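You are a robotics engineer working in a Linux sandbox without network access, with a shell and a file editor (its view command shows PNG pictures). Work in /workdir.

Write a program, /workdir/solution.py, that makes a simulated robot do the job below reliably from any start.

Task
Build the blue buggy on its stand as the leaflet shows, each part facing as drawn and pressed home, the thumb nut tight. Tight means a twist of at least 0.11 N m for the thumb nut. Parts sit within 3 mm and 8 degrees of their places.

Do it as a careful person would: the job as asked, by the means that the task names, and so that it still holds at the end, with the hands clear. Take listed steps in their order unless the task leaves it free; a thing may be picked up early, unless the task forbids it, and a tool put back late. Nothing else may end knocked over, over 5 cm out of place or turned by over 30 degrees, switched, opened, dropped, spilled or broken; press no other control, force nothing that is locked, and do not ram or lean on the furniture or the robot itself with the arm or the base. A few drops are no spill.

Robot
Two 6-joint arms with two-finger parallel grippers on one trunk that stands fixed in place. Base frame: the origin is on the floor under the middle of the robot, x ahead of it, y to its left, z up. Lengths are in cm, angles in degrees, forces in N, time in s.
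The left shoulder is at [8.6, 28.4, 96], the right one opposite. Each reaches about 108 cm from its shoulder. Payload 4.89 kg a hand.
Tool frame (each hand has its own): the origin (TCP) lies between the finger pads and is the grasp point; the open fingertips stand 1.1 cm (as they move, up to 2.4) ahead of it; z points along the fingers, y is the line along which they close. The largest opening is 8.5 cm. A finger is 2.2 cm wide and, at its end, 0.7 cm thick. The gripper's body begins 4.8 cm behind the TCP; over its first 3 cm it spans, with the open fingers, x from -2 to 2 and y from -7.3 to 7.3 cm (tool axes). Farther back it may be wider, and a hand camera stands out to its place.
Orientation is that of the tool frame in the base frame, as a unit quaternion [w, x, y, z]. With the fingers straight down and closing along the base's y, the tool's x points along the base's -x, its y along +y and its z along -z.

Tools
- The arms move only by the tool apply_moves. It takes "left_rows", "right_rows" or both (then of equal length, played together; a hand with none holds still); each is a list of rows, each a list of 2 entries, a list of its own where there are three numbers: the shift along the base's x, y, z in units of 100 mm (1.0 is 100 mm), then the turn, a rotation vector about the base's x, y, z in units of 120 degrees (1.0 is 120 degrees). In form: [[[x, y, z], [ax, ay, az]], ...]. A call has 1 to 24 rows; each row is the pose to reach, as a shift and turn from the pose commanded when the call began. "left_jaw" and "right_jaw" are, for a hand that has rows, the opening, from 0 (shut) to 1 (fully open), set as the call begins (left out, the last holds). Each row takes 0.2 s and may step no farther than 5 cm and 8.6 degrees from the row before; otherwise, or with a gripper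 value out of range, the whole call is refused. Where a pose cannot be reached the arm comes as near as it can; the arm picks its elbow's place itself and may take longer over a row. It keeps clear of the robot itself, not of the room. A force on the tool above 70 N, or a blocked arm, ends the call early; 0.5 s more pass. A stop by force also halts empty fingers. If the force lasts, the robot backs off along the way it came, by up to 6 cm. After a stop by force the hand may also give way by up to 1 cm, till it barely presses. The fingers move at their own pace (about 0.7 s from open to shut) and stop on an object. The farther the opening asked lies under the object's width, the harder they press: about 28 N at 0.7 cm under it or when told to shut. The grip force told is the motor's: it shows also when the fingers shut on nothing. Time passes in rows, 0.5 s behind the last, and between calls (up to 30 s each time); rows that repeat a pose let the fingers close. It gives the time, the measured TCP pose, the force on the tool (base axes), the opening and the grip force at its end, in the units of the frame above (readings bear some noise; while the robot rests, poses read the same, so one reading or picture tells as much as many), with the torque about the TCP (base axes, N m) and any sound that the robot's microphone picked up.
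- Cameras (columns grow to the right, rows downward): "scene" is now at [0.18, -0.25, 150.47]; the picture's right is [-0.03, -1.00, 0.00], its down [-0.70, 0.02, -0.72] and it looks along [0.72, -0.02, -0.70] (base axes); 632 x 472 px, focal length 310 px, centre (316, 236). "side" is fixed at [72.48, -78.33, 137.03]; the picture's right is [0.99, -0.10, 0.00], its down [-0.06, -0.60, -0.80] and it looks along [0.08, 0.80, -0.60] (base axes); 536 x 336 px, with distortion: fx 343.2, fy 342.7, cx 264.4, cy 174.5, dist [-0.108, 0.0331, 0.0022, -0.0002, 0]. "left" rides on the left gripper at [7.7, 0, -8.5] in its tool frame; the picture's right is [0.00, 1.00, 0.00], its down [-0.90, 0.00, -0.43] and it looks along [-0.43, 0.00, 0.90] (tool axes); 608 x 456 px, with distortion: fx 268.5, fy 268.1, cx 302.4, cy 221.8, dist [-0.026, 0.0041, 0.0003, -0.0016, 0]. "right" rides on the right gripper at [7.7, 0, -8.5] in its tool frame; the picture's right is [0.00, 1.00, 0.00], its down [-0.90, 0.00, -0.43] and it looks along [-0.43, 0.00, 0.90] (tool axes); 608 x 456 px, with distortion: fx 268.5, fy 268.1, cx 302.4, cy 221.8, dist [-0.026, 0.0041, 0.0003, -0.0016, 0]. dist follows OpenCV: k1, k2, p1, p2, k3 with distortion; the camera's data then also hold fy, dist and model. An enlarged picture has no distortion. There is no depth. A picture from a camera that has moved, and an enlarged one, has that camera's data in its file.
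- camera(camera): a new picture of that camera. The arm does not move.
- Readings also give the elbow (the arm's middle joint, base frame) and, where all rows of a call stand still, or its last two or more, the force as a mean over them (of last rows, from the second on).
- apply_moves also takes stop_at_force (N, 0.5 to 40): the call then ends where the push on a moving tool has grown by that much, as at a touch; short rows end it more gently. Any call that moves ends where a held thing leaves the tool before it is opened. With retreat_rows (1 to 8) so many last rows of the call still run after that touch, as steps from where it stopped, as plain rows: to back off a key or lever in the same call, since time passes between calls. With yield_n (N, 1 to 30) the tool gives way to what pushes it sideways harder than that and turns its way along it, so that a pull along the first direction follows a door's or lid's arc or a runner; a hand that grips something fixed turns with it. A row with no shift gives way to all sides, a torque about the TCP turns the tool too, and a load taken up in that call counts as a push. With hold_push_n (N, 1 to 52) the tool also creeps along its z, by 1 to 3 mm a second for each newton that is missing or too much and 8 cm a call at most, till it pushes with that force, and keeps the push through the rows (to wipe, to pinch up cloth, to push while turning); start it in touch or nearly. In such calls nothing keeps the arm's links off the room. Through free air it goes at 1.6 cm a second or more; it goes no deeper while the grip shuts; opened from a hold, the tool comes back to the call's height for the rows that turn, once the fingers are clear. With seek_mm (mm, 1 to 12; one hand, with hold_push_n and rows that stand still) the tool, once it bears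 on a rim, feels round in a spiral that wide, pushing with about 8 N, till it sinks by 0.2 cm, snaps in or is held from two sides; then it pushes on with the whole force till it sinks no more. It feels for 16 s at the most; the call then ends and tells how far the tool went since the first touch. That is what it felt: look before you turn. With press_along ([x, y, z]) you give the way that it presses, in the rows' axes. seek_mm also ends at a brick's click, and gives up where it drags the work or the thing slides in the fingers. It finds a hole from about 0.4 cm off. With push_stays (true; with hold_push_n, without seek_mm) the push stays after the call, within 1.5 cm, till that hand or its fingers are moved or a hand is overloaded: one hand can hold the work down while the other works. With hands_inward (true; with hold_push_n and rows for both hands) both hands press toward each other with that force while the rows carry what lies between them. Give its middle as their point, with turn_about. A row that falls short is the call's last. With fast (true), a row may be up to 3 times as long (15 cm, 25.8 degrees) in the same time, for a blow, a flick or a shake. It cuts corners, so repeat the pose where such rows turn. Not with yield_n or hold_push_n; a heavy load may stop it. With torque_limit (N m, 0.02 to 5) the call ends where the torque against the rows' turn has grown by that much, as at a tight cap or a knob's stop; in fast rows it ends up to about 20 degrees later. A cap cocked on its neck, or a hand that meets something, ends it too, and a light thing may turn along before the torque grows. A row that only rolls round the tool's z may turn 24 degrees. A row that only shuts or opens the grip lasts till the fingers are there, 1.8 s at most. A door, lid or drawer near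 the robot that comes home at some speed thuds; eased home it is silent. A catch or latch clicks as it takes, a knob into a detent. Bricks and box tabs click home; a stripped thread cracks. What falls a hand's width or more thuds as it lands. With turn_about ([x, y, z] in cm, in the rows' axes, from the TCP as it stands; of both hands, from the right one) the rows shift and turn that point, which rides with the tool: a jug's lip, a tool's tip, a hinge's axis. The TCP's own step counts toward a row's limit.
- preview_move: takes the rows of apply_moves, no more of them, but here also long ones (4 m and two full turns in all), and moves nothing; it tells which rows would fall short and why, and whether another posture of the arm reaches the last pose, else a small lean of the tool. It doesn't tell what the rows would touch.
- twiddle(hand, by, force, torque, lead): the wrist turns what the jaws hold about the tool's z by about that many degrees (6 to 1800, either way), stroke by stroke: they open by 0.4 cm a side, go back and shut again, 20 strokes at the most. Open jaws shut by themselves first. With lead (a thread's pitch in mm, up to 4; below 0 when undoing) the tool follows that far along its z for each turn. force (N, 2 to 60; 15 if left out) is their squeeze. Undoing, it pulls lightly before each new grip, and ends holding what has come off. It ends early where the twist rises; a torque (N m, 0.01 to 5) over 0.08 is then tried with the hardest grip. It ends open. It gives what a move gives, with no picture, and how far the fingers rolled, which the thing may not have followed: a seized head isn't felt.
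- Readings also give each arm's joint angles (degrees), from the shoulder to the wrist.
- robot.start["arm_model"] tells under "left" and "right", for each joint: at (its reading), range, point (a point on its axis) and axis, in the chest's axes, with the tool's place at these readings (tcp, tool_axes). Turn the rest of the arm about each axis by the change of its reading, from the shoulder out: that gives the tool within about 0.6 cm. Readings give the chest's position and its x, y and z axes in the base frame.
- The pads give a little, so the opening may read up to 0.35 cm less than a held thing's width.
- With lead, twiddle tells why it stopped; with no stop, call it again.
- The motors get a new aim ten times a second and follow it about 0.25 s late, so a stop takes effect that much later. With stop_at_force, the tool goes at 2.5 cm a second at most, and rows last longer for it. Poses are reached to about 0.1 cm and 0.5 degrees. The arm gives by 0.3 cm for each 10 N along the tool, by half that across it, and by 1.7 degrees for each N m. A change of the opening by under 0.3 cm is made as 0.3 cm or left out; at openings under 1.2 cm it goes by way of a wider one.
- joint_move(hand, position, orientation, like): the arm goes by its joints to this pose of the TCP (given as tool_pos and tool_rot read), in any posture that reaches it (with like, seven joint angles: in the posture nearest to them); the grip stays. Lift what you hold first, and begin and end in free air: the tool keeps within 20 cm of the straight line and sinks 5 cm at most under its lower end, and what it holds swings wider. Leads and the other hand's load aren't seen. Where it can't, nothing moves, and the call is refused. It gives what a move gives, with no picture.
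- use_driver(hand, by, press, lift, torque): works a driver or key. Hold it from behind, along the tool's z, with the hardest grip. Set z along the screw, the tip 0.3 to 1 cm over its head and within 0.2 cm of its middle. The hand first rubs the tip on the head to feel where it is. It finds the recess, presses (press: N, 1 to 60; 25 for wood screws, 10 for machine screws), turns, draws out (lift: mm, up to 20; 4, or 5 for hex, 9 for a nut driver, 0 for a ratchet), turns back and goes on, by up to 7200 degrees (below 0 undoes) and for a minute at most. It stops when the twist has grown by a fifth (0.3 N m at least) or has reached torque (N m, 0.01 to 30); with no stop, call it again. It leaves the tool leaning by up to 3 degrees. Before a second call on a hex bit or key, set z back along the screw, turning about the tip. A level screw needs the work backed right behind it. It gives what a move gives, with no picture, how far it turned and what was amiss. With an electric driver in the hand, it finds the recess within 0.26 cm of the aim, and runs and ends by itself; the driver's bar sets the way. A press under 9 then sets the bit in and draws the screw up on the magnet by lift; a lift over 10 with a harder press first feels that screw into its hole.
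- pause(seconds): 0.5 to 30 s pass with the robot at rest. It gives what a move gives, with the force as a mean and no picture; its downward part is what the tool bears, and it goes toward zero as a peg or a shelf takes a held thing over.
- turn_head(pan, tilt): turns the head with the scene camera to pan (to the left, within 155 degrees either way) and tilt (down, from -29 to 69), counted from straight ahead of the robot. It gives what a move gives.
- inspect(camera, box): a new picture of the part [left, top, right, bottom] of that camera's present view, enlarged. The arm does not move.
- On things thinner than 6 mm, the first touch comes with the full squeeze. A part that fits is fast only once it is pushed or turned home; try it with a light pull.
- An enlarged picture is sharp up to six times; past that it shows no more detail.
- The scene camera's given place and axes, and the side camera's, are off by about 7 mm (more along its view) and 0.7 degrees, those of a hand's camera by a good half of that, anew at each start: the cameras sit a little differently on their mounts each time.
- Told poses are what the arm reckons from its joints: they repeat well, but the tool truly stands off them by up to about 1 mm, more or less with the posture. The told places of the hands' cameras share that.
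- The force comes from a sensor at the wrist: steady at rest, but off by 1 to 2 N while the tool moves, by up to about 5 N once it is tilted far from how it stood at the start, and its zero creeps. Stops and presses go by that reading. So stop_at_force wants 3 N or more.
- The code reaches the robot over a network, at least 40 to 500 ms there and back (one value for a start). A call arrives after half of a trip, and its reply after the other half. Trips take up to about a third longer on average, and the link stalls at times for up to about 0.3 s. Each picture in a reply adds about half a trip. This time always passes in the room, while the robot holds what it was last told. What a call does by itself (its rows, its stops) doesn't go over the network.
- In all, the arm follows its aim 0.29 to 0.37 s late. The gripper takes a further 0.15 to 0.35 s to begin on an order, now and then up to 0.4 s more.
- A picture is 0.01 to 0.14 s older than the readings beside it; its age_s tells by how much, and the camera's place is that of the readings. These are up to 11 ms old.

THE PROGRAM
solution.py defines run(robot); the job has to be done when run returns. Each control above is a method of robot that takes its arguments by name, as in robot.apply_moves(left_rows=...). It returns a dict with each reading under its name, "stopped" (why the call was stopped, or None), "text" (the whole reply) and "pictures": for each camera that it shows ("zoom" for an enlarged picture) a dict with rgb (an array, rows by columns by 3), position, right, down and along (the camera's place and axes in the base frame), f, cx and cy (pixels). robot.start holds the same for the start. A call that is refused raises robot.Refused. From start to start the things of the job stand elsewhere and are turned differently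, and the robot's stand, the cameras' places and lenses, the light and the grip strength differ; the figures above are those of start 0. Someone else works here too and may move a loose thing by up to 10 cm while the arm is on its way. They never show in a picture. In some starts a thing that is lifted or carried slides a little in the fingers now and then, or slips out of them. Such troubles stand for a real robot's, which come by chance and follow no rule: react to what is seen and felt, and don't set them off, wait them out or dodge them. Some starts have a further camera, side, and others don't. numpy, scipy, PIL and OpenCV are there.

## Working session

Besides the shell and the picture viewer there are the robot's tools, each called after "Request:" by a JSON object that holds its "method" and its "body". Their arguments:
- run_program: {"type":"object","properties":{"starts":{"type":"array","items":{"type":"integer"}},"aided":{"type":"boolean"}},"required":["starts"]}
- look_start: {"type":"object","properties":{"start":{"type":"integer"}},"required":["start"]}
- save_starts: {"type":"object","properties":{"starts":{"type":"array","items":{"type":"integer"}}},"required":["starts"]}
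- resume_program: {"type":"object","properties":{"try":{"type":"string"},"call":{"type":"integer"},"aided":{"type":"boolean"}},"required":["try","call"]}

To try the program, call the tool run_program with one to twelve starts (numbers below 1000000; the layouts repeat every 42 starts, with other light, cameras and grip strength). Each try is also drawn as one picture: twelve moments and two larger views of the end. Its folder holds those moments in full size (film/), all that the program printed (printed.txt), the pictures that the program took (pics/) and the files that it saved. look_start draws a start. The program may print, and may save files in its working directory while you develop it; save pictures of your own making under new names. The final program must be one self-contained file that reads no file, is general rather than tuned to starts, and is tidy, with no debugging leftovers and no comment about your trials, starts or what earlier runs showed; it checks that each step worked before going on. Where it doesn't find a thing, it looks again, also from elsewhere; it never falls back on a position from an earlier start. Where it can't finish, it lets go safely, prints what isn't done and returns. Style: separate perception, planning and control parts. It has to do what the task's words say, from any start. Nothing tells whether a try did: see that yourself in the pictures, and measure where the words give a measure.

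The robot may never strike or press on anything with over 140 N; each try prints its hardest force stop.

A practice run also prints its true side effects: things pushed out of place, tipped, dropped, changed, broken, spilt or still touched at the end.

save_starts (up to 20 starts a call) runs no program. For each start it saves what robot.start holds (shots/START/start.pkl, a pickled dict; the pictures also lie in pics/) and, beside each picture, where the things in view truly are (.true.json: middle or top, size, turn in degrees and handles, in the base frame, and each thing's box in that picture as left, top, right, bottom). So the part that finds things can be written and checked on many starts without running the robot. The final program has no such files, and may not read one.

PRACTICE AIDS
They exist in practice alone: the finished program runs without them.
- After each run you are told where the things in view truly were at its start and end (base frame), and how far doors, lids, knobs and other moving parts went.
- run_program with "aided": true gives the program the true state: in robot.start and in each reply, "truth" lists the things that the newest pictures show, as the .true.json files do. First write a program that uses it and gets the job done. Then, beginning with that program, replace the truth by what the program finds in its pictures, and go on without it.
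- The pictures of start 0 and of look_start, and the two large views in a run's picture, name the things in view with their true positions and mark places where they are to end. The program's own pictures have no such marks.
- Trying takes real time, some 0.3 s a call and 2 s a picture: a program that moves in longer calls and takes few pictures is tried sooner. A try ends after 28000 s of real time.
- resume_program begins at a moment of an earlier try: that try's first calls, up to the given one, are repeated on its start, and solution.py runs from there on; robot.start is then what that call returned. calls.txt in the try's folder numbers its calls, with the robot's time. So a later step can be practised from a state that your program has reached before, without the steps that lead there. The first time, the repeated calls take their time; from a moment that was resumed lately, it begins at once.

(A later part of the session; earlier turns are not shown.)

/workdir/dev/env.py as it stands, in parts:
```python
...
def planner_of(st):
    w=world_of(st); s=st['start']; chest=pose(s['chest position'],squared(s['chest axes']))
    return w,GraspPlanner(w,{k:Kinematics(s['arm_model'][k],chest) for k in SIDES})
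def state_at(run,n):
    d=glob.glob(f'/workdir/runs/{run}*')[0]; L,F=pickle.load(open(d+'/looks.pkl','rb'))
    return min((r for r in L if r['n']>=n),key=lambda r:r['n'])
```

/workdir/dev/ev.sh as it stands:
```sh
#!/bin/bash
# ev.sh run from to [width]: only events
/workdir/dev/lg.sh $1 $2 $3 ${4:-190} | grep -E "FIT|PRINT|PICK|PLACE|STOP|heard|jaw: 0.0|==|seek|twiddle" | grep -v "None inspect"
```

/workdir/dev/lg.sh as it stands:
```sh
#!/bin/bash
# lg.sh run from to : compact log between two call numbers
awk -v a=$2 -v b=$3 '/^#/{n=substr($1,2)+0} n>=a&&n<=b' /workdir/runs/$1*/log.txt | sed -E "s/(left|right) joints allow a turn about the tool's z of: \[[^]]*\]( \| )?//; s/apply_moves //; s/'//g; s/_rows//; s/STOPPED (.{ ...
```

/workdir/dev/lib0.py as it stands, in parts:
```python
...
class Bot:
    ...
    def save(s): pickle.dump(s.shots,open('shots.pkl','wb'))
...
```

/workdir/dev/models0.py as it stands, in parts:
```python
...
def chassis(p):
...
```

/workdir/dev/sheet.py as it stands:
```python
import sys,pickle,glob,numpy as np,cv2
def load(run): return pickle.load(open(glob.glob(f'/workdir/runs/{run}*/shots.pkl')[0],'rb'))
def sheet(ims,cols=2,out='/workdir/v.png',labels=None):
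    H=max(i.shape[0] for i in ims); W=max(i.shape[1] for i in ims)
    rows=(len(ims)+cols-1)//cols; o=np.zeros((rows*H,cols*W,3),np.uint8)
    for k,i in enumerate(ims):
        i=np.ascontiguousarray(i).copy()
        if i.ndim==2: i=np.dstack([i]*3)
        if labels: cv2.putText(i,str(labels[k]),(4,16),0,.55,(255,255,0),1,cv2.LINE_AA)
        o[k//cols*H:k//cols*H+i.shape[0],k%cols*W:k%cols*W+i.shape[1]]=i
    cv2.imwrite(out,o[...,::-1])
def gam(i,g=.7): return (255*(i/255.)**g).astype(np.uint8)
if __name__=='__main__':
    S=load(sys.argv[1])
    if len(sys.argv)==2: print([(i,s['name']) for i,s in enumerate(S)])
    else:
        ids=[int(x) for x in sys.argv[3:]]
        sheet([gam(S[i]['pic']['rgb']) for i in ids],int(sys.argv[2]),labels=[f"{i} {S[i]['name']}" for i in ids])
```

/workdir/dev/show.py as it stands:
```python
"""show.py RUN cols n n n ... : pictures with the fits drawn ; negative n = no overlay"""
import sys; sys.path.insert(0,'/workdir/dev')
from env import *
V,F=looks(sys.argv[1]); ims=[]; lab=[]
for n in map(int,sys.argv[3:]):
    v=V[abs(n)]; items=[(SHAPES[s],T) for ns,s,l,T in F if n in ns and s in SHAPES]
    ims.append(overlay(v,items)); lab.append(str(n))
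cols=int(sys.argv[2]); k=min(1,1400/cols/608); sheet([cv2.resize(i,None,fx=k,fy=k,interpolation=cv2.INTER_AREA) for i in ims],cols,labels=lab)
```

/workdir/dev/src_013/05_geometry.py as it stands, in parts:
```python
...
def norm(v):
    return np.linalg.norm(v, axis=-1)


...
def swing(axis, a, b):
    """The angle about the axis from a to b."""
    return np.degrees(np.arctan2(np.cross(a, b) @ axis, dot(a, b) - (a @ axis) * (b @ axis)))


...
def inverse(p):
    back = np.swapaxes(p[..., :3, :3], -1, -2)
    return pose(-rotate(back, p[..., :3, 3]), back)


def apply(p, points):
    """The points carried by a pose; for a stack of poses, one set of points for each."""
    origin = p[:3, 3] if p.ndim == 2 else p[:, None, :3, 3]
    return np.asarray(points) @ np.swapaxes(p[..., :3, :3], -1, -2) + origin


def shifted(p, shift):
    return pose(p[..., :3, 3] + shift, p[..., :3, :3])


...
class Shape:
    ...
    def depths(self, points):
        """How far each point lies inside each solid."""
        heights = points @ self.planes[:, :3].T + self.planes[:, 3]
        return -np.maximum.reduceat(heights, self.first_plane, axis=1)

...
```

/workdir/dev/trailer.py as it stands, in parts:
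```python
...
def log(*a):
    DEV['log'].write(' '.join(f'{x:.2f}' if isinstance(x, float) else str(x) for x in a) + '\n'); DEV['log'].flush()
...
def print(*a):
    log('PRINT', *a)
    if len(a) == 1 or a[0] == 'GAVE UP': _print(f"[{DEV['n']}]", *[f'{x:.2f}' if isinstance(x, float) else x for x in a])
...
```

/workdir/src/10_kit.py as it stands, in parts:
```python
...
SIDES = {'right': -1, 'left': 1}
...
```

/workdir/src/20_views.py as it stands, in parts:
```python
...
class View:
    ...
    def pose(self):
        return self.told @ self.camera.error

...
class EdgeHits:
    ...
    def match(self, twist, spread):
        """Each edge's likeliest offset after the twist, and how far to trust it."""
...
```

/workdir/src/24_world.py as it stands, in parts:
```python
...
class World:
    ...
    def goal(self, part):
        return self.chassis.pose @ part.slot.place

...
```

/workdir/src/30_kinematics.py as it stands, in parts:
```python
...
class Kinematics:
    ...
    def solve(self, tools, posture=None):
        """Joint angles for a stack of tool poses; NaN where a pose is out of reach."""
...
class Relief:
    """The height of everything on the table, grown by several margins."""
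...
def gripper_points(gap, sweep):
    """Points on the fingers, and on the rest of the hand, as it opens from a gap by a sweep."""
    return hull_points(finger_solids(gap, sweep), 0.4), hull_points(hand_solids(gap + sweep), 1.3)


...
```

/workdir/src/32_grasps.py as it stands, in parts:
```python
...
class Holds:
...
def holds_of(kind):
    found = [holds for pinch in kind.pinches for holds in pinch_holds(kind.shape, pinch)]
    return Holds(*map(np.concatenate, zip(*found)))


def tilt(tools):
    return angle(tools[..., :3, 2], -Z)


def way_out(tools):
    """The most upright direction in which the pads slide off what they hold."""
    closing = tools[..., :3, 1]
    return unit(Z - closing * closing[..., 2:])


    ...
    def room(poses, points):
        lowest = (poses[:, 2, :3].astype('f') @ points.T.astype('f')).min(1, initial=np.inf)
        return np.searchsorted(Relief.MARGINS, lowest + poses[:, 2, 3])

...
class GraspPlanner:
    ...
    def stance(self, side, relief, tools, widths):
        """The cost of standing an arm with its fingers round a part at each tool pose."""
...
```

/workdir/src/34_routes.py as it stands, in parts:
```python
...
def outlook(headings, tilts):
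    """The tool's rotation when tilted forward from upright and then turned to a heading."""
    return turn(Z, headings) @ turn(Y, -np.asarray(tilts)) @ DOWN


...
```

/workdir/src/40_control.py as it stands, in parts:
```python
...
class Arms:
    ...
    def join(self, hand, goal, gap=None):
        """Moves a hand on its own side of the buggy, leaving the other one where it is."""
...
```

```bash
cd /workdir; dev/ev.sh 017_start5 180 420 220 | grep -v "find_near\|== locate" | head -70; cd dev; cat > r6.py <<'E'
from env import *
r=state_at('017_start5',190); w,P=planner_of(r['state']); print(w.chassis.pose[:3,3])
for side in SIDES:
    a=P.arms[side]; print(a.limits.T)
    for lean in (0,1,2,3):
        g=w.goal(w.parts[3])[:3,3]; h=swing(Z,X,g-a.points[0])
        T=pose(g+np.array([[0,0,z] for z in (1,2,4,6,8,12)]),outlook(h,lean)); print(side,lean,a.solve(T)[:,2])
E
python3 r6.py
```

```text
   FIT track_chassis chassis [179, 182] e0.75 p0.72 n1473 [83.37 -0.06 80.65] up [-0.  0.  1.] [-0.03 -0.01  0.04  0.19  0.03 -0.1 ]
   FIT _check motor [179, 182] e0.82 p0.67 n626 [86.32  4.3  79.89] up [-0.    0.01 -1.  ] [-0.01 -0.04  0.01 -0.75  0.14 -0.25]
   FIT _check motor [179, 182] e0.82 p0.67 n627 [86.32  4.3  79.89] up [-0.    0.01 -1.  ] [ 0.03 -0.04 -0.01 -0.93  0.06 -0.14]
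   MISFIT left motor [-0.02  0.05  0.95] [ 0.03 -0.04 -0.01 -0.93  0.06 -0.14]
===== install motor clamp from call 182 real 454
   PICK motor clamp left cost 1.8 hold 0.0 w 2.00 open 3.5 tilt 7 at [ 0.   -0.25 -1.92]
   FIT pick clamp [185] e0.90 p0.75 n298 [75.46 24.18 75.87] up [ 0.    0.01 -1.  ] [-0.   -0.01 -0.03 -0.47  0.17 -0.04]
#188 371.7 {left: 1, left_jaw: 0.0} -> [75.47, 24.46, 77.77] F[0.6, -0.5, 1.3] gap 1.98  
   FIT find_in_hand clamp [190] e0.83 p0.43 n265 [75.45 24.21 79.36] up [ 0.01  0.   -1.  ] [-0.03  0.07 -0.01 -0.02 -0.04  0.02]
   PLACE None
PRINT motor clamp: it sits badly in the fingers
#191 375.8 {left: 1, left_jaw: 0.0} -> [75.44, 24.45, 81.25] F[0.1, -0.8, 0.4] gap 1.98  
   PICK motor clamp left cost 1.8 hold 0.0 w 2.00 open 3.5 tilt 7 at [ 0.   -0.25 -1.92]
   FIT pick clamp [203] e0.90 p0.77 n298 [75.48 24.19 75.88] up [ 0.    0.01 -1.  ] [-0.01 -0.01 -0.03 -0.46  0.15 -0.01]
#206 406.8 {left: 1, left_jaw: 0.0} -> [75.51, 24.44, 77.74] F[0.2, -0.8, 1.1] gap 1.98  
   FIT find_in_hand clamp [208] e0.83 p0.44 n265 [75.43 24.2  79.35] up [ 0.    0.01 -1.  ] [-0.04  0.06 -0.    0.14  0.01 -0.01]
   PLACE None
PRINT motor clamp: it sits badly in the fingers
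#209 410.9 {left: 1, left_jaw: 0.0} -> [75.46, 24.44, 81.25] F[0.3, -0.9, 0.3] gap 1.98  
   PICK motor clamp left cost 1.8 hold 0.0 w 2.00 open 3.5 tilt 7 at [ 0.   -0.25 -1.92]
   FIT pick clamp [221] e0.89 p0.75 n298 [75.53 24.16 75.91] up [ 0.    0.01 -1.  ] [ 0.01 -0.04 -0.05 -0.84  0.45 -0.13]
#224 441.0 {left: 1, left_jaw: 0.0} -> [75.58, 24.41, 77.77] F[0.2, -0.8, 1.1] gap 1.98  
   FIT find_in_hand clamp [226] e0.83 p0.41 n268 [75.55 24.16 79.37] up [ 0.01  0.01 -1.  ] [-0.04  0.07 -0.02  0.24 -0.11  0.15]
   PLACE None
PRINT motor clamp: it sits badly in the fingers
#227 444.9 {left: 1, left_jaw: 0.0} -> [75.57, 24.41, 81.29] F[0.3, -0.4, 0.2] gap 1.98  
   PICK motor clamp left cost 1.8 hold 0.0 w 2.00 open 3.5 tilt 7 at [ 0.   -0.25 -1.92]
   FIT pick clamp [239] e0.90 p0.78 n298 [75.57 24.16 75.87] up [ 0.    0.01 -1.  ] [-0.03  0.   -0.03 -0.5   0.3  -0.02]
#242 474.7 {left: 1, left_jaw: 0.0} -> [75.6, 24.43, 77.82] F[0.3, -0.7, 1.0] gap 1.98  
   FIT find_in_hand clamp [244] e0.83 p0.40 n254 [75.57 24.17 79.38] up [-0.    0.01 -1.  ] [-0.04  0.05 -0.03  0.14 -0.17  0.01]
   PLACE None
PRINT motor clamp: it sits badly in the fingers
#245 478.8 {left: 1, left_jaw: 0.0} -> [75.57, 24.41, 81.3] F[0.4, -0.5, 0.2] gap 1.98  
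#247 484.7 {left: 18, stop_at_force: 3} -> [75.58, 24.42, 77.81] F[0.3, -0.5, 1.7] gap 1.98 STOPPED stopped in row 18 (left hand): force
   PICK motor clamp left cost 1.8 hold 0.0 w 2.00 open 3.5 tilt 7 at [ 0.   -0.25 -1.92]
   FIT pick clamp [257] e0.89 p0.77 n298 [75.54 24.12 75.9 ] up [ 0.01  0.01 -1.  ] [-0.02 -0.01 -0.05 -0.69  0.31 -0.05]
#260 509.9 {left: 1, left_jaw: 0.0} -> [75.54, 24.41, 77.86] F[0.7, -0.7, 1.6] gap 1.98  
   FIT find_in_hand clamp [262] e0.83 p0.42 n244 [75.47 24.13 79.37] up [ 0.    0.01 -1.  ] [-0.04  0.04 -0.05  0.12 -0.06 -0.16]
   PLACE None
PRINT motor clamp: it sits badly in the fingers
#263 514.0 {left: 1, left_jaw: 0.0} -> [75.51, 24.43, 81.31] F[0.4, -0.8, 0.4] gap 1.98  
   PICK motor clamp left cost 1.8 hold 0.0 w 2.00 open 3.5 tilt 7 at [ 0.   -0.25 -1.92]
   FIT pick clamp [275] e0.90 p0.81 n298 [75.56 24.14 75.91] up [ 0.    0.01 -1.  ] [-0.02 -0.02 -0.04 -0.93  0.45 -0.13]
#278 544.2 {left: 1, left_jaw: 0.0} -> [75.64, 24.4, 77.78] F[0.9, -0.9, 1.0] gap 1.98  
   FIT find_in_hand clamp [280] e0.83 p0.36 n266 [75.59 24.15 79.43] up [ 0.    0.01 -1.  ] [-0.03  0.08 -0.01  0.24 -0.13  0.1 ]
   PLACE None
PRINT motor clamp: it sits badly in the fingers
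#281 548.2 {left: 1, left_jaw: 0.0} -> [75.65, 24.39, 81.31] F[0.5, -0.5, 0.0] gap 1.98  
   PICK motor clamp left cost 1.8 hold 0.0 w 2.00 open 3.5 tilt 7 at [ 0.   -0.25 -1.92]
   FIT pick clamp [293] e0.89 p0.76 n298 [75.54 24.12 75.92] up [ 0.    0.01 -1.  ] [-0.02 -0.02 -0.04 -0.71  0.49 -0.08]
#296 578.8 {left: 1, left_jaw: 0.0} -> [75.54, 24.34, 77.81] F[0.1, -0.8, 1.0] gap 1.98  
   FIT find_in_hand clamp [298] e0.82 p0.39 n266 [75.52 24.15 79.44] up [ 0.    0.01 -1.  ] [-0.03  0.11 -0.04  0.19 -0.05  0.02]
   PLACE None
PRINT motor clamp: it sits badly in the fingers
#299 582.8 {left: 1, left_jaw: 0.0} -> [75.53, 24.34, 81.37] F[0.3, -0.5, 0.2] gap 1.98  
   PICK motor clamp left cost 1.8 hold 0.0 w 2.00 open 3.5 tilt 7 at [ 0.   -0.25 -1.92]
   FIT pick clamp [311] e0.89 p0.81 n298 [75.57 24.19 75.89] up [ 0.01  0.01 -1.  ] [-0.03 -0.   -0.02 -0.52  0.24 -0.05]
#314 613.1 {left: 1, left_jaw: 0.0} -> [75.57, 24.42, 77.77] F[0.6, -0.5, 0.9] gap 1.98  
   FIT find_in_hand clamp [316] e0.82 p0.38 n266 [75.56 24.21 79.38] up [ 0.    0.01 -1.  ] [-0.03  0.09 -0.01  0.05 -0.07 -0.01]
   PLACE None
PRINT motor clamp: it sits badly in the fingers
#317 617.2 {left: 1, left_jaw: 0.0} -> [75.57, 24.43, 81.27] F[0.1, -0.3, 0.5] gap 1.98  
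   PICK motor clamp left cost 1.8 hold 0.0 w 2.00 open 3.5 tilt 7 at [ 0.   -0.25 -1.92]
   FIT pick clamp [329] e0.90 p0.80 n298 [75.56 24.23 75.89] up [ 0.01  0.01 -1.  ] [-0.04  0.02 -0.02 -0.39  0.14 -0.01]
#332 647.6 {left: 1, left_jaw: 0.0} -> [75.61, 24.48, 77.83] F[0.5, -0.8, 1.2] gap 1.98  
   FIT find_in_hand clamp [334] e0.83 p0.47 n248 [75.56 24.21 79.31] up [ 0.    0.01 -1.  ] [-0.04  0.04 -0.04  0.06 -0.14 -0.02]
   PLACE None
PRINT motor clamp: it sits badly in the fingers
PRINT GAVE UP the motor clamp couldnt be put on
===== install thumb nut from call 334 real 828
[83.41 -0.05 78.75]
[[-170.  -95.    2.  -66. -170. -175.]
 [ 170.  112.  164.  273.  170.  175.]]
right 0 [9.68 6.67  nan  nan  nan  nan]
right 1 [15.42 13.74  8.92   nan   nan   nan]
right 2 [19.53 18.25 14.98 10.02   nan   nan]
right 3 [22.9  21.83 19.2  15.66 10.34   nan]
[[-170.  -95.    2.  -66. -170. -175.]
 [ 170.  112.  164.  273.  170.  175.]]
left 0 [9.29 6.09  nan  nan  nan  nan]
left 1 [15.17 13.47  8.5    nan   nan   nan]
left 2 [19.33 18.04 14.72  9.64   nan   nan]
left 3 [22.74 21.65 19.   15.42  9.98   nan]
```

```bash
cd /workdir; dev/ev.sh 017_start2 1031 1110 200 | head -50; dev/lg.sh 017_start6 558 566 220;  dev/ev.sh 017_start6 470 480 220; grep -h "_line_up" runs/017*/log.txt | awk '{print $5,$7}' | sed 's/e//;s/n//' | sort -n | head -20 | tr '\n' ';'
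```

```text
   FIT find_in_hand lamp [1031] e0.84 p0.01 n156 [74.73  8.94 82.25] up [0.01 0.01 1.  ] [ 0.   -0.   -0.    0.21 -0.02 -0.01]
   FIT _line_up chassis [1031] e0.25 p0.18 n9 [83.3   5.05 80.49] up [ 0. -0.  1.] [-0.   -0.   -0.01 -0.   -0.    0.  ]
PRINT left lamp: the chassis isnt where it was
#1032 2416.9 {left: 1, left_jaw: 0.0} -> [74.74, 7.25, 85.2] F[-2.6, 2.4, -1.4] gap 1.73  
   FIT track_chassis chassis [1045, 1047] e0.63 p0.72 n1141 [83.43  5.06 80.52] up [-0. -0.  1.] [ 0.12  0.    0.02 -0.1   0.09  0.27]
== locate left lamp
   FIT find_near lamp [1050, 1052] e0.74 p0.49 n616 [77.89 17.32 75.13] up [-0.   -0.98  0.2 ] [-0.03 -0.16 -0.06 -0.42 -0.64 -0.08]
   PICK left lamp left cost 19.7 hold 3.9 w 1.73 open 3.2 tilt 26 at [ 0.04 -1.81  2.14]
   FIT pick lamp [1054] e0.85 p0.21 n195 [77.9  17.44 75.15] up [ 0.   -0.98  0.2 ] [ 0.01  0.12  0.01 -0.09  0.23  0.26]
#1057 2478.3 {left: 1, left_jaw: 0.0} -> [77.95, 15.05, 77.52] F[-1.4, 1.2, -0.6] gap 1.73  
   FIT find_in_hand lamp [1059] e0.85 p0.18 n170 [77.88 17.5  78.67] up [-0.   -0.98  0.19] [ 0.01  0.06  0.    0.35 -0.04 -0.29]
   PLACE slot=True [74.81  8.82 80.9 ] up [-0. -0.  1.] tilt 53
   FIT find_in_hand lamp [1065] e0.84 p0.00 n152 [74.83  8.86 82.11] up [0.01 0.   1.  ] [ 0.01 -0.01 -0.11  0.17 -0.77 -0.06]
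   FIT find_in_hand lamp [1066] e0.84 p0.01 n151 [74.83  8.86 82.11] up [ 0.02 -0.    1.  ] [-0.    0.01 -0.01 -0.23 -0.32 -0.09]
   FIT _line_up chassis [1066] e0.35 p0.19 n12 [83.41  5.06 80.49] up [ 0. -0.  1.] [-0.01 -0.   -0.01 -0.   -0.    0.  ]
PRINT left lamp: the chassis isnt where it was
#1067 2496.8 {left: 1, left_jaw: 0.0} -> [74.82, 7.03, 85.01] F[-2.9, 2.0, -1.0] gap 1.73  
#1073 2513.6 {left: 18, stop_at_force: 3} -> [78.05, 15.1, 77.57] F[-1.3, 1.3, 0.2] gap 1.73 STOPPED stopped in row 18 (left hand): force
   FIT track_chassis chassis [1080, 1082] e0.65 p0.75 n1193 [83.43  5.06 80.51] up [-0.  0.  1.] [0.   0.   0.01 0.01 0.1  0.01]
== locate left lamp
   FIT find_near lamp [1085, 1088] e0.70 p0.51 n636 [77.89 17.51 75.18] up [-0.   -0.98  0.2 ] [-0.04 -0.11 -0.05 -0.69 -0.51 -0.28]
   PICK left lamp left cost 16.9 hold 2.5 w 1.73 open 3.2 tilt 26 at [ 0.04 -1.65  2.02]
   FIT pick lamp [1090] e0.86 p0.17 n195 [77.9  17.62 75.18] up [ 0.   -0.98  0.2 ] [ 0.02  0.11  0.   -0.06  0.22  0.26]
#1093 2557.5 {left: 1, left_jaw: 0.0} -> [78.07, 15.4, 77.35] F[-2.1, 1.1, -0.9] gap 1.73  
   FIT find_in_hand lamp [1095] e0.83 p0.15 n166 [77.9  17.66 78.71] up [ 0.   -0.98  0.18] [ 0.   -0.    0.01  1.09  0.17  0.73]
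   PLACE slot=True [74.81  8.82 80.9 ] up [-0.  0.  1.] tilt 54
   FIT find_in_hand lamp [1101] e0.84 p0.01 n144 [74.85  8.91 82.16] up [ 0.01 -0.    1.  ] [-0.   -0.01  0.   -0.25 -0.21  0.06]
   FIT find_in_hand lamp [1102] e0.82 p0.00 n146 [74.85  8.9  82.16] up [ 0.01 -0.01  1.  ] [-0.    0.   -0.   -0.36 -0.1   0.06]
   FIT _line_up chassis [1102] e0.40 p0.14 n13 [83.43  5.07 80.5 ] up [-0.  0.  1.] [ 0.    0.    0.01  0.    0.   -0.  ]
PRINT left lamp: the chassis isnt where it was
#1103 2576.0 {left: 1, left_jaw: 0.0} -> [74.88, 7.16, 84.73] F[-3.6, 2.8, -1.9] gap 1.73  
#558 1237.8 {left: 12, left_jaw: 1.0} -> [68.29, 8.21, 92.05] F[-0.6, 0.8, 0.0] gap 8.48  
#559 1239.2 {left: 3} -> [67.2, 8.71, 92.02] F[-0.5, 0.1, 0.0] gap 8.48  
#560 None inspect {camera: left, box: [226, 165, 383, 283]}  
   FIT track_chassis chassis [557, 560] e0.82 p0.67 n465 [78.38  4.92 80.49] up [-0.  0.  1.] [ 0.09 -0.01 -0.01  0.07  0.05  0.15]
   FIT _check sensor [557, 560] e0.79 p0.64 n751 [69.43  4.9  80.36] up [-0. -0.  1.] [ 0.1  -0.03  0.02 -0.07 -0.41  0.14]
   FIT _check sensor [557, 560] e0.79 p0.64 n751 [69.43  4.9  80.36] up [-0. -0.  1.] [ 0.    0.   -0.01 -0.17 -0.04  0.26]
   MISFIT distance sensor [-0.01  0.    0.32] [ 0.    0.   -0.01 -0.17 -0.03  0.26]
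===== install right lamp from call 560 real 1656
   PICK right lamp right cost 16.2 hold 4.1 w 1.73 open 2.7 tilt 49 at [ 0.04 -2.38  1.63]
#561 1243.7 {left: 12, left_jaw: 1.0} -> [51.97, 47.95, 105.98] F[-0.6, 0.0, -0.5] gap 8.48  
#562 1248.0 {right: 16, right_jaw: 0.32} -> [87.66, -4.94, 88.0] F[-0.2, -0.1, 0.2] gap 2.67  
#563 1249.8 {right: 5} -> [87.76, -5.23, 81.47] F[-0.9, -5.6, 16.4] gap 2.59  
PRINT right lamp: the right arm fell short (None)
== locate right lamp
#564 1251.3 {right: 2} -> [87.67, -4.94, 87.92] F[-0.1, 0.0, -0.4] gap 2.67  
#565 1253.5 {right: 7, right_jaw: 1.0} -> [87.54, -7.98, 88.06] F[0.4, 0.4, -0.4] gap 8.53  
#566 1254.8 {right: 2} -> [87.56, -7.95, 86.53] F[0.1, 0.6, -0.1] gap 8.53  
#471 1081.0 {right: 1, right_jaw: 0.0} -> [70.44, -7.0, 76.81] F[1.3, -0.7, 0.0] gap 2.59  
   FIT find_in_hand receiver [473] e0.88 p0.10 n301 [67.79 -7.05 78.24] up [-1.    0.   -0.01] [-0.03 -0.06  0.03  0.05  1.64  0.21]
   PLACE slot=True [78.79  4.93 80.8 ] up [-0. -0.  1.] tilt 62
   FIT find_in_hand receiver [478] e0.86 p0.83 n158 [79.17  4.93 82.05] up [ 0.12 -0.01  0.99] [ 0.29  0.01  0.04 -0.03 -6.79  0.01]
PRINT receiver: it has shifted in the fingers
#479 1092.8 {right: 1, right_jaw: 0.0} -> [76.74, 4.95, 84.73] F[0.2, -0.3, 0.3] gap 2.59  
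0.25 9;0.35 12;0.40 13;0.48 167;0.48 17;0.49 161;0.53 171;0.58 143;0.64 330;0.66 178;0.66 81;0.68 263;0.69 245;0.69 254;0.69 70;0.70 241;0.70 347;0.71 149;0.71 164;0.71 195;
```

```bash
cd /workdir; dev/ev.sh 017_start8 109 225 190 | head -80
```

```text
   FIT find_near nut [106, 109] e0.81 p0.83 n388 [ 76.85 -21.07  75.28] up [-0.  0.  1.] [-0.04  0.1   0.09  1.41  0.27  1.67]
===== install right motor from call 109 real 289
   PICK right motor right cost 2.6 hold 0.9 w 1.90 open 3.4 tilt 0 at [-1.55  0.    2.54]
   FIT pick motor [111] e0.82 p0.64 n264 [ 85.84 -25.88  75.62] up [0. 0. 1.] [-0.04 -0.   -0.   -0.08  0.18  0.06]
#114 231.3 {right: 1, right_jaw: 0.0} -> [86.41, -25.28, 78.14] F[0.3, 0.2, 0.8] gap 1.89  
   FIT find_in_hand motor [116] e0.79 p0.48 n210 [ 85.81 -25.88  79.13] up [-0.  0.  1.] [-0.02  0.01  0.01  0.06 -0.31 -0.05]
   PLACE slot=True [83.3  -3.73 79.75] up [0. 0. 1.] tilt 0
   FIT find_in_hand motor [120] e0.85 p0.53 n210 [81.19 -4.37 81.56] up [-0. -0.  1.] [-0.01  0.    0.02 -0.18  0.1   0.05]
   FIT find_in_hand motor [121] e0.82 p0.53 n205 [81.17 -4.37 81.57] up [-0. -0.  1.] [-0.01 -0.    0.01 -0.16  0.08 -0.06]
   FIT _line_up chassis [121] e0.70 p0.60 n347 [78.22  0.04 80.5 ] up [0. 0. 1.] [-0.07  0.01  0.    0.03 -0.04 -0.02]
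PRINT right motor left 0.01
#124 248.5 {stop_at_force: 10, right: 24} -> [81.77, -3.75, 82.25] F[0.5, 0.3, 1.1] gap 1.89 STOPPED stopped in row 17 (right hand): force
PRINT right motor force 10 True left -0.01
   FIT find_in_hand motor [125] e0.84 p0.60 n174 [81.14 -4.38 79.76] up [ 0.01 -0.01  1.  ] [-0.   -0.01  0.02 -0.07 -0.03 -0.15]
   MISFIT right motor [0.01 0.03 0.48] [ 0.03 -0.01  0.02 -0.34 -0.29 -0.17]
   FIT track_chassis chassis [130, 133] e0.75 p0.73 n1521 [78.29  0.02 80.48] up [0. 0. 1.] [-0.   -0.01 -0.02  0.11 -0.07  0.03]
   FIT _check motor [130, 133] e0.80 p0.79 n558 [81.22 -4.38 79.71] up [ 0.01 -0.01  1.  ] [ 0.09 -0.01 -0.05 -0.09 -0.19 -0.04]
   FIT _check motor [130, 133] e0.80 p0.79 n558 [81.23 -4.38 79.71] up [ 0.01 -0.01  1.  ] [ 0.05 -0.01 -0.01 -0.51 -0.45 -0.27]
   MISFIT right motor [-0.02  0.04  0.73] [ 0.05 -0.01 -0.01 -0.51 -0.45 -0.27]
===== install left motor from call 133 real 343
   PICK left motor left cost 2.6 hold 0.9 w 1.90 open 3.4 tilt 0 at [-1.55  0.   -2.54]
   FIT pick motor [137] e0.84 p0.61 n266 [87.49 26.05 75.7 ] up [-0. -0. -1.] [-0.06 -0.   -0.04 -0.19 -0.03 -0.05]
#140 277.1 {left: 1, left_jaw: 0.0} -> [88.06, 25.37, 78.28] F[-0.5, 0.6, 0.3] gap 1.92  
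   FIT find_in_hand motor [142] e0.82 p0.54 n211 [87.47 25.99 79.15] up [ 0. -0. -1.] [-0.04 -0.04 -0.05  0.1  -0.33 -0.07]
   PLACE slot=True [83.31  3.77 79.75] up [ 0. -0. -1.] tilt 0
   FIT find_in_hand motor [146] e0.80 p0.45 n214 [81.21  4.37 81.36] up [ 0.02  0.   -1.  ] [-0.03 -0.01 -0.13 -0.11 -0.83 -0.33]
   FIT find_in_hand motor [147] e0.77 p0.50 n214 [81.22  4.37 81.38] up [-0.01  0.01 -1.  ] [ 0.01 -0.   -0.03 -0.29  1.32 -0.13]
   FIT _line_up chassis [147] e0.74 p0.62 n372 [78.32  0.02 80.51] up [0. 0. 1.] [ 0.03 -0.01  0.01  0.01 -0.01 -0.01]
#149 290.4 {left: 9, stop_at_force: 4} -> [81.8, 3.78, 82.79] F[0.0, -0.1, 0.7] gap 1.89 STOPPED stopped in row 9 (left hand): force
PRINT left motor left 0.28
#150 292.5 {left: 5, stop_at_force: 8} -> [81.8, 3.78, 82.77] F[-0.3, 0.1, 1.6] gap 1.89 STOPPED stopped in row 5 (left hand): force
PRINT left motor left after push 0.26
#151 296.1 {stop_at_force: 10, left: 24} -> [81.81, 3.78, 82.75] F[-0.5, 0.1, 1.7] gap 1.89 STOPPED stopped in row 14 (left hand): force
PRINT left motor force 10 True left 0.24
   FIT find_in_hand motor [152] e0.82 p0.58 n200 [81.22  4.38 79.95] up [-0.01  0.   -1.  ] [ 0.01 -0.   -0.07 -0.21  0.77  0.06]
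   MISFIT left motor [0.19 0.04 0.87] [-0.02 -0.02  0.16 -0.1   0.84  0.24]
   FIT track_chassis chassis [156, 159] e0.69 p0.70 n1455 [78.32  0.05 80.45] up [ 0. -0.  1.] [ 0.04  0.02 -0.05 -0.13 -0.26 -0.05]
   FIT _check motor [156, 159] e0.78 p0.67 n583 [81.27  4.41 79.7 ] up [ 0.02 -0.02 -1.  ] [ 0.05  0.03 -0.21  1.29 -1.79  0.13]
   FIT _check motor [156, 159] e0.78 p0.67 n567 [81.27  4.41 79.7 ] up [ 0.02 -0.02 -1.  ] [ 0.03 -0.02  0.    1.38 -0.67  0.42]
   MISFIT left motor [-0.    0.04  1.56] [ 0.03 -0.02  0.01  1.33 -0.69  0.42]
===== install motor clamp from call 159 real 401
   PICK motor clamp left cost 1.5 hold 0.0 w 2.00 open 3.5 tilt 1 at [ 0.   -0.   -1.73]
   FIT pick clamp [163] e0.90 p0.69 n317 [72.36 24.53 75.74] up [ 0.02 -0.   -1.  ] [0.01 0.03 0.03 0.04 0.15 0.02]
#166 324.1 {left: 1, left_jaw: 0.0} -> [72.35, 24.51, 77.47] F[0.0, 0.4, 0.3] gap 2.0  
   FIT find_in_hand clamp [168] e0.74 p0.44 n283 [72.34 24.54 79.25] up [ 0.01 -0.   -1.  ] [ 0.05 -0.    0.04 -0.2   0.31 -0.31]
   PLACE slot=True [82.19  0.02 81.25] up [ 0. -0. -1.] tilt 0
   FIT find_in_hand clamp [172] e0.82 p0.53 n279 [82.15 -0.   84.15] up [ 0.01 -0.   -1.  ] [-0.   -0.02 -0.    0.16 -0.13  0.03]
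   FIT find_in_hand clamp [173] e0.81 p0.47 n298 [82.15 -0.   84.15] up [ 0.01 -0.01 -1.  ] [ 0.    0.   -0.    0.05 -0.08 -0.  ]
   FIT _line_up chassis [173] e0.72 p0.72 n622 [78.4   0.03 80.56] up [ 0. -0.  1.] [ 0.1   0.    0.06 -0.   -0.01 -0.02]
PRINT motor clamp left 0.01
#176 345.9 {stop_at_force: 10, left: 24} -> [82.29, -0.01, 82.98] F[-0.4, -0.6, 1.5] gap 2.0 STOPPED stopped in row 19 (left hand): force
PRINT motor clamp force 10 True left -0.03
   FIT find_in_hand clamp [177] e0.82 p0.42 n275 [82.35 -0.   81.27] up [ 0.  0. -1.] [ 0.   -0.   -0.   -0.03 -0.16  0.01]
   MISFIT motor clamp [-0.04  0.06  0.25] [ 0.06 -0.03 -0.04 -0.14 -0.19  0.07]
   FIT track_chassis chassis [181, 184] e0.62 p0.63 n1291 [78.36  0.03 80.53] up [0. 0. 1.] [ 0.07  0.01  0.03  0.24 -0.14 -0.24]
   FIT _check clamp [181, 184] e0.69 p0.82 n705 [82.31 -0.02 81.31] up [ 0.14  0.   -0.99] [-0.04 -0.02  0.04  0.06 -7.93 -0.06]
   FIT _check clamp [181, 184] e0.70 p0.74 n751 [82.23 -0.11 81.5 ] up [-0.    0.02 -1.  ] [-0.03 -0.11  0.2  -1.35  0.32 -0.18]
   MISFIT motor clamp [0.2  0.12 1.4 ] [-0.03 -0.11  0.2  -1.35  0.31 -0.18]
#185 362.6 {left: 12, left_jaw: 0.0} -> [81.81, 3.26, 89.6] F[-0.6, 0.0, 0.1] gap 0.0  
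#189 373.9 {stop_at_force: 10, left: 24} -> [82.26, 2.49, 84.1] F[-0.7, 0.5, 1.7] gap 0.0 STOPPED stopped in row 18 (left hand): force
PRINT motor clamp force 10 True left -0.18
#193 384.3 {right: 15, right_jaw: 0.0} -> [82.13, -2.66, 87.08] F[-0.1, -0.4, -0.1] gap 0.0  
#196 392.7 {stop_at_force: 10, right: 24} -> [82.21, -2.67, 84.1] F[0.3, 0.2, 1.9] gap 0.0 STOPPED stopped in row 18 (right hand): force
PRINT motor clamp force 10 True left -0.28
   FIT track_chassis chassis [200, 202] e0.70 p0.65 n1284 [78.32 -0.   80.46] up [0. 0. 1.] [ 0.03 -0.03 -0.04  0.11 -0.19 -0.16]
   FIT _check clamp [200, 202] e0.83 p0.69 n713 [82.23 -0.05 81.2 ] up [ 0.02 -0.   -1.  ] [ 0.    0.06 -0.29  1.24 -1.04  0.47]
   FIT _check clamp [200, 202] e0.83 p0.69 n712 [82.23 -0.05 81.2 ] up [ 0.02 -0.   -1.  ] [ 0.02 -0.03 -0.02  0.02 -0.69  0.2 ]
   MISFIT motor clamp [-0.02  0.03  0.72] [ 0.02 -0.03 -0.02  0.03 -0.69  0.21]
===== install thumb nut from call 202 real 527
   PICK thumb nut right cost 1.3 hold 0.2 w 2.38 open 3.9 tilt 0 at [0.   0.   2.11]
   FIT pick nut [205] e0.81 p0.79 n190 [ 76.84 -21.13  75.25] up [-0. -0.  1.] [-0.01 -0.06 -0.02  0.08 -0.01  0.03]
#208 416.4 {right: 1, right_jaw: 0.0} -> [76.79, -21.14, 77.64] F[0.2, -0.5, 0.6] gap 2.37  
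   FIT find_in_hand nut [210] e0.84 p0.77 n169 [ 76.7  -21.16  78.69] up [-0. -0.  1.] [-0.01 -0.03 -0.02  0.36  0.11 -0.  ]
   PLACE slot=True [82.19  0.02 82.65] up [0. 0. 1.] tilt 0
   FIT find_in_hand nut [216] e0.90 p0.73 n145 [82.14 -0.01 84.52] up [ 0. -0.  1.] [-0.    0.01  0.01 -0.05  0.02 -0.02]
   FIT find_in_hand nut [217] e0.89 p0.73 n145 [82.14 -0.   84.52] up [ 0. -0.  1.] [ 0.    0.    0.    0.01  0.01 -0.01]
   FIT _line_up chassis [217] e0.73 p0.48 n281 [78.37  0.03 80.5 ] up [0. 0. 1.] [ 0.08 -0.   -0.    0.01 -0.02 -0.08]
#219 437.2 {right: 11, stop_at_force: 4} -> [82.2, -0.02, 85.26] F[0.7, -0.3, 1.1] gap 2.31 STOPPED stopped in row 11 (right hand): force
PRINT thumb nut left 0.50
#220 498.8 twiddle {hand: right, by: 1800, force: 20, torque: 0.17, lead: 0.8} -> [82.17, 0.1, 85.07] F[0.8, -0.1, 0.6] gap 3.52  fingers rolled: 910.0 | strokes: 6
```

```bash
cd /workdir; dev/lg.sh 017_start6 566 600 200 | grep -v "^#.*None"; cd dev; cat > r7.py <<'E'
from env import *
st=pickle.load(open('/workdir/runs/017_start6/state_560.pkl','rb')); w,P=planner_of(st); p=w.parts[11]; print(p.pose,p.middle, w.chassis.pose[:3,3])
H=holds_of(p.kind); k=np.flatnonzero((norm(H.poses[:,:3,3]-[0.04,-2.38,1.63])<0.02)); 
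relief=Relief(w,p)
for i in k:
    T=p.pose@H.poses[i]; print(T, tilt(T), way_out(T),P.stance('right',relief,T[None],H.widths[[i]]))
    for T2 in (T,shifted(T,3.5*way_out(T)),pose([87.76,-5.23,81.47],T[:3,:3])):
        f,h=gripper_points(1.73,.5); print(T2[:3,3],relief.room(T2[None],f),relief.room(T2[None],h))
        pts=apply(T2,np.r_[f,h]); 
        for q in w.parts:
            if q is not p:
                d=q.shape.depths(apply(inverse(q.pose),pts)).max(1)
                if d.max()>-1: print('   ',q.slot.name,d.max().round(2),np.r_[f,h][d.argmax()])
E
python3 r7.py
```

```text
#566 1254.8 {right: 2} -> [87.56, -7.95, 86.53] F[0.1, 0.6, -0.1] gap 8.53  
#568 1258.5 {right: 13, right_jaw: 1.0} -> [87.65, -1.84, 86.55] F[0.9, 0.1, -0.5] gap 8.53  
   FIT find_near lamp [567, 569] e0.80 p0.53 n492 [90.71 -4.98 74.79] up [-0.36 -0.93  0.12] [ 0.   -0.02  0.01  0.46  0.36 -0.21]
   PICK right lamp right cost 14.5 hold 3.3 w 1.73 open 2.3 tilt 56 at [ 0.04 -2.05  1.75]
#570 1261.8 {right: 1} -> [87.67, -1.84, 87.72] F[0.7, 0.4, -1.1] gap 8.53  
#571 1265.0 {right: 12, right_jaw: 0.27} -> [87.73, -4.83, 87.8] F[0.2, 0.2, -0.2] gap 2.32  
#572 1266.2 {right: 2} -> [87.79, -5.22, 87.74] F[-0.5, 0.2, 0.2] gap 2.32  
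#573 1268.0 {right: 5} -> [87.8, -5.24, 80.3] F[-0.3, 0.3, 0.0] gap 2.32  
   FIT pick lamp [574] e0.84 p0.36 n221 [90.72 -4.98 74.79] up [-0.36 -0.93  0.12] [ 0.01 -0.    0.01 -0.02  0.09  0.19]
#575 1269.5 {right: 2} -> [88.07, -5.45, 79.16] F[-0.4, -0.1, 0.4] gap 2.32  
#576 1271.5 {right: 6, stop_at_force: 5} -> [88.76, -6.06, 76.98] F[-0.3, -0.1, 0.2] gap 2.32  
#577 1273.1 {right: 1, right_jaw: 0.0} -> [88.76, -6.06, 76.98] F[-0.3, -0.1, 0.4] gap 1.76  
#578 1274.9 {right: 5} -> [87.82, -5.24, 80.23] F[-0.3, -0.2, -0.3] gap 1.76  
   FIT find_in_hand lamp [579] e0.69 p0.26 n196 [89.84 -4.06 78.09] up [-0.36 -0.92  0.14] [-0.01  0.17  0.01 -0.69  1.    2.65]
   PLACE slot=True [69.7   1.13 80.91] up [-0. -0.  1.] tilt 30
#580 1277.3 {right: 2} -> [87.81, -5.22, 87.7] F[0.0, 0.0, -0.5] gap 1.76  
#581 1280.5 {right: 12} -> [80.04, -3.35, 87.73] F[-0.1, -0.2, -0.4] gap 1.76  
#582 1283.7 {right: 12} -> [72.26, -1.45, 87.7] F[0.2, 0.3, -0.3] gap 1.76  
#583 1285.3 {right: 4} -> [69.77, -0.85, 87.75] F[0.3, -0.2, -0.3] gap 1.76  
#584 1286.9 {right: 4} -> [69.71, -0.83, 84.71] F[0.0, 0.5, 0.1] gap 1.76  
   FIT find_in_hand lamp [585] e0.77 p0.05 n193 [69.7   1.07 82.18] up [ 0.02 -0.    1.  ] [-0.01 -0.   -0.01  0.04 -1.17 -0.11]
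   FIT find_in_hand lamp [586] e0.78 p0.05 n192 [69.7   1.07 82.18] up [ 0.03 -0.01  1.  ] [-0.01  0.01 -0.   -0.27 -0.37  0.04]
   FIT _line_up chassis [586] e0.84 p0.66 n150 [78.41  4.93 80.51] up [ 0. -0.  1.] [ 0.11 -0.    0.01 -0.   -0.    0.02]
#587 1289.3 {right: 2} -> [69.9, -0.87, 83.95] F[-0.1, 0.2, 0.0] gap 1.76  
#588 1291.5 {right: 10, stop_at_force: 4} -> [69.92, -0.9, 83.49] F[0.3, 0.7, 1.0] gap 1.76 STOPPED stopped in row 7 (right hand): force
PRINT right lamp left 0.70
#589 1293.4 {right: 8, stop_at_force: 8} -> [69.92, -0.92, 83.31] F[0.4, 0.4, -0.2] gap 1.76 STOPPED stopped in row 6 (right hand): force
PRINT right lamp left after push 0.52
#590 1297.0 {stop_at_force: 12, right: 24} -> [69.95, -0.93, 83.21] F[-0.4, 0.0, 2.5] gap 1.76 STOPPED stopped in row 15 (right hand): force
PRINT right lamp force 12 False left 0.42
#591 1301.9 {stop_at_force: 22, right: 24} -> [69.98, -0.95, 82.8] F[-0.7, 0.5, 3.8] gap 1.73 STOPPED stopped in row 21 (right hand): force
PRINT right lamp force 22 True left 0.01
#592 1303.7 {right: 1, right_jaw: 0.3} -> [69.97, -0.95, 82.8] F[0.0, 0.4, 0.0] gap 2.59  
#593 1305.5 {right: 5} -> [70.26, -0.97, 86.09] F[0.0, 0.5, -0.9] gap 2.59  
#594 1308.8 {right: 11, right_jaw: 1.0} -> [65.68, 0.03, 92.1] F[0.6, 0.0, -0.5] gap 8.48  
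#596 1312.3 {right: 12, right_jaw: 1.0} -> [68.94, 1.71, 92.56] F[0.2, 0.4, -0.2] gap 8.48  
#597 1314.3 {right: 6} -> [70.35, 2.33, 92.77] F[0.3, 0.6, -0.2] gap 8.48  
   FIT track_chassis chassis [595, 598] e0.78 p0.53 n235 [78.4   4.91 80.49] up [-0. -0.  1.] [ 0.11 -0.02 -0.02 -0.03  0.12  0.25]
   FIT _check lamp [595, 598] e0.80 p0.60 n426 [69.86  1.06 80.29] up [0. 0. 1.] [-0.06 -0.01 -0.03 -0.59  0.14 -0.32]
   FIT _check lamp [595, 598] e0.80 p0.60 n426 [69.85  1.06 80.29] up [0. 0. 1.] [-0.01 -0.02 -0.    0.07 -0.27 -0.1 ]
   MISFIT right lamp [-0.    0.02  0.3 ] [-0.01 -0.02 -0.    0.07 -0.27 -0.1 ]
===== install left lamp from call 598 real 1756
   PICK left lamp left cost 7.1 hold 0.6 w 1.73 open 2.3 tilt 56 at [0.04 1.37 1.75]
#599 1318.8 {right: 13, right_jaw: 1.0} -> [54.89, -39.95, 103.91] F[0.7, 1.1, -0.7] gap 8.48  
#600 1320.3 {right: 3} -> [52.0, -48.02, 105.96] F[0.8, 1.0, -0.1] gap 8.48  
[[-0.71  0.2  -0.68 90.31]
 [ 0.6  -0.33 -0.73 -5.44]
 [-0.37 -0.92  0.12 74.86]
 [ 0.    0.    0.    1.  ]] [90.71 -4.97 74.78] [78.29  4.93 78.66]
[[ 0.26  0.71  0.66 88.72]
 [ 0.71 -0.6   0.37 -5.8 ]
 [ 0.66  0.37 -0.65 77.24]
 [ 0.    0.    0.    1.  ]] 49.08090650277239 [-0.28  0.24  0.93] [5.19]
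[88.72 -5.8  77.24] [2] [4]
    right wheel -0.66 [ 1.2  -4.21 -1.88]
[87.73 -4.96 80.49] [3] [0]
    right wheel 0.18 [ 1.2  -4.21 -1.88]
[87.76 -5.23 81.47] [3] [0]
    right wheel -0.09 [ 1.2  -4.21 -1.88]
[[-0.26 -0.71  0.66 88.72]
 [-0.71  0.6   0.37 -5.8 ]
 [-0.66 -0.37 -0.65 77.24]
 [ 0.    0.    0.    1.  ]] 49.08090650277239 [-0.28  0.24  0.93] [5.15]
[88.72 -5.8  77.24] [2] [4]
    right wheel -0.66 [-1.2   4.21 -1.88]
[87.73 -4.96 80.49] [3] [0]
    right wheel 0.18 [-1.2   4.21 -1.88]
[87.76 -5.23 81.47] [4] [0]
    right wheel -0.09 [-1.2   4.21 -1.88]
```

```bash
cd /workdir; python3 dev/show.py 017_start2 3 1066 1102; cp v.png v1.png;  python3 dev/show.py 017_start5 3 697 698 727; cp v.png v2.png; python3 dev/show.py 017_start6 3 473 478 ; python3 -c "
from PIL import Image
I=[Image.open(f) for f in ('v1.png','v2.png','v.png')]; c=Image.new('RGB',(1400,sum(i.height for i in I))); y=0
for i in I: c.paste(i,(0,y)); y+=i.height
c.save('v.png')"
```

```text
(no output)
```

View /workdir/v.png

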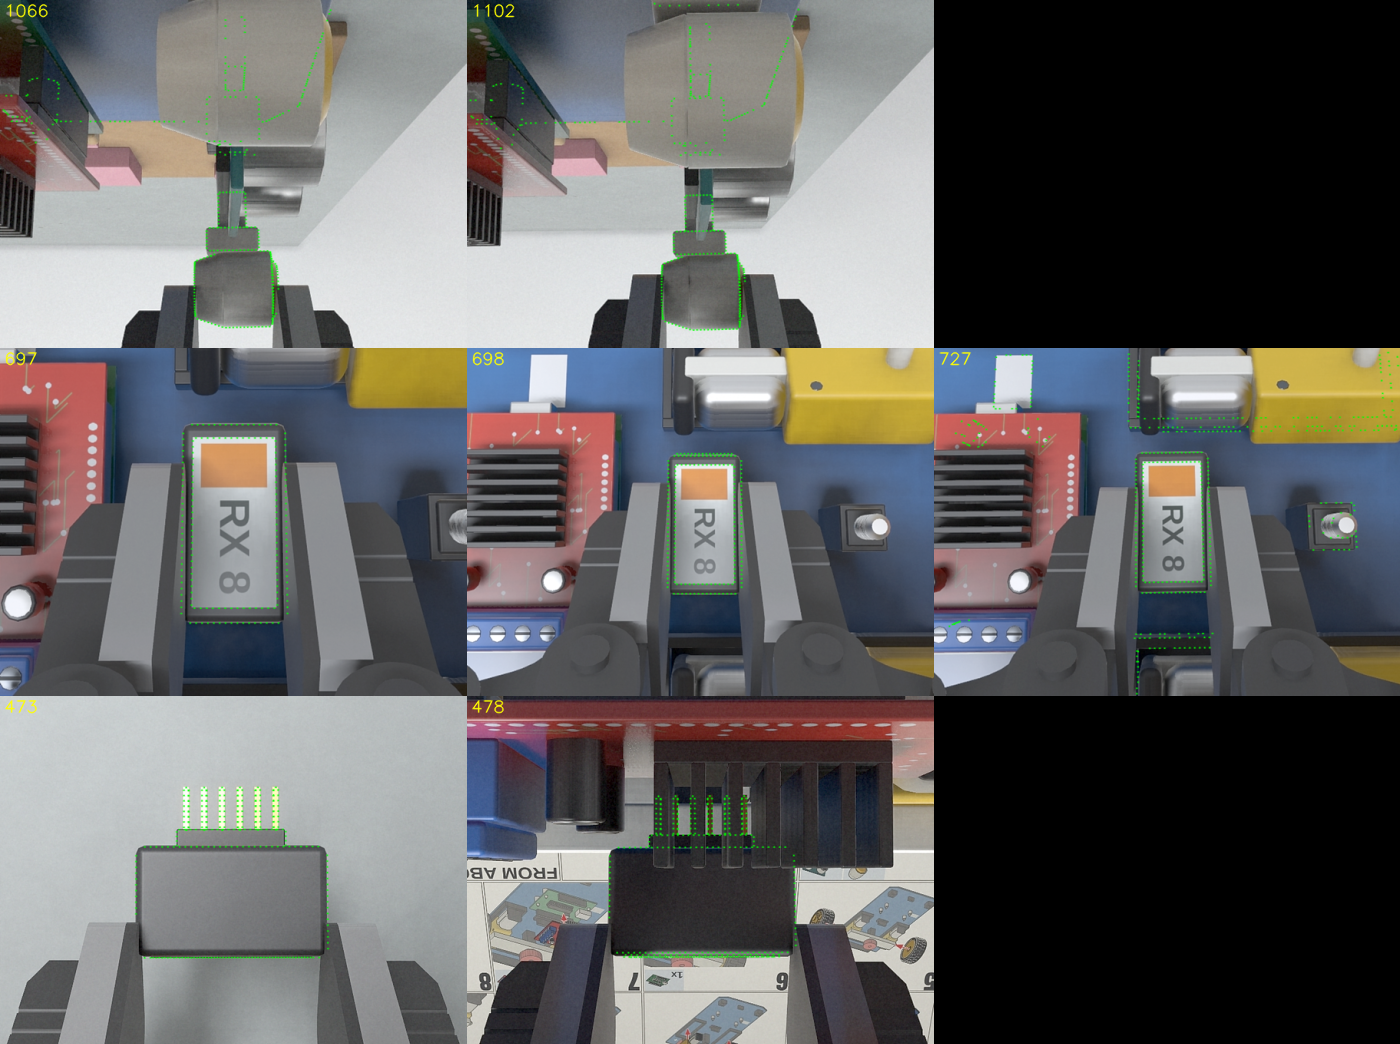

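```bash
cd /workdir; python3 - <<'E'
import re,glob,numpy as np
for f in sorted(glob.glob('runs/017*/log.txt'))+sorted(glob.glob('runs/01[1-6]*/log.txt')):
    out=[];n=0
    for l in open(f):
        m=re.match(r'\s+FIT find_in_hand (\w+) \[(\d+)\] e(\S+) p\S+ n(\d+) \[.*?\] up \[.*?\] \[(.*)\]',l)
        if m:
            d=np.array(m[5].split(),float); n+=1
            if np.linalg.norm(d[:3])>.17 or np.linalg.norm(d[3:])>3.5: out.append(f'{m[1][:4]}{m[2]} e{m[3]} {d[:3].round(2).tolist()} {np.linalg.norm(d[3:]):.0f}°')
    print(f[5:15],n,'; '.join(out))
E
```

```text
017_start0 0 
017_start1 0 
017_start2 97 
017_start3 56 
017_start5 52 whee485 e0.60 [-0.02, 0.09, 0.01] 6°; pack628 e0.72 [-0.02, 0.07, 0.01] 5°; rece698 e0.75 [-0.0, 0.1, 0.09] 8°
017_start6 53 nut198 e0.83 [0.01, -0.01, -0.02] 5°; whee243 e0.71 [0.07, 0.12, 0.11] 0°; rece478 e0.86 [0.29, 0.01, 0.04] 7°; lamp579 e0.69 [-0.01, 0.17, 0.01] 3°
017_start7 89 
017_start8 88 pack358 e0.74 [-0.13, 0.12, -0.39] 3°; rece640 e0.70 [-0.07, -0.01, -0.16] 1°
011_start4 0 
012_start4 14 moto146 e0.76 [0.15, -0.03, -0.78] 3°
013_start4 6 
014_start4 0 
015_start4 57 rece385 e0.80 [-0.12, 0.11, -0.95] 3°; rece409 e0.83 [-0.17, 0.15, -0.79] 4°; lamp605 e0.82 [-0.02, -0.09, 0.04] 74°; lamp769 e0.84 [1.22, 0.23, 1.26] 21°; lamp784 e0.58 [0.37, -0.21, 1.88] 110°; lamp890 e0.71 [-1.41, 0.36, 1.0] 53°; lamp897 e0.85 [0.05, 1.81, -0.09] 8°
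016_start4 41 cont279 e0.73 [-0.01, 0.06, -0.14] 4°; pack517 e0.84 [-0.04, 0.02, 0.09] 5°
```

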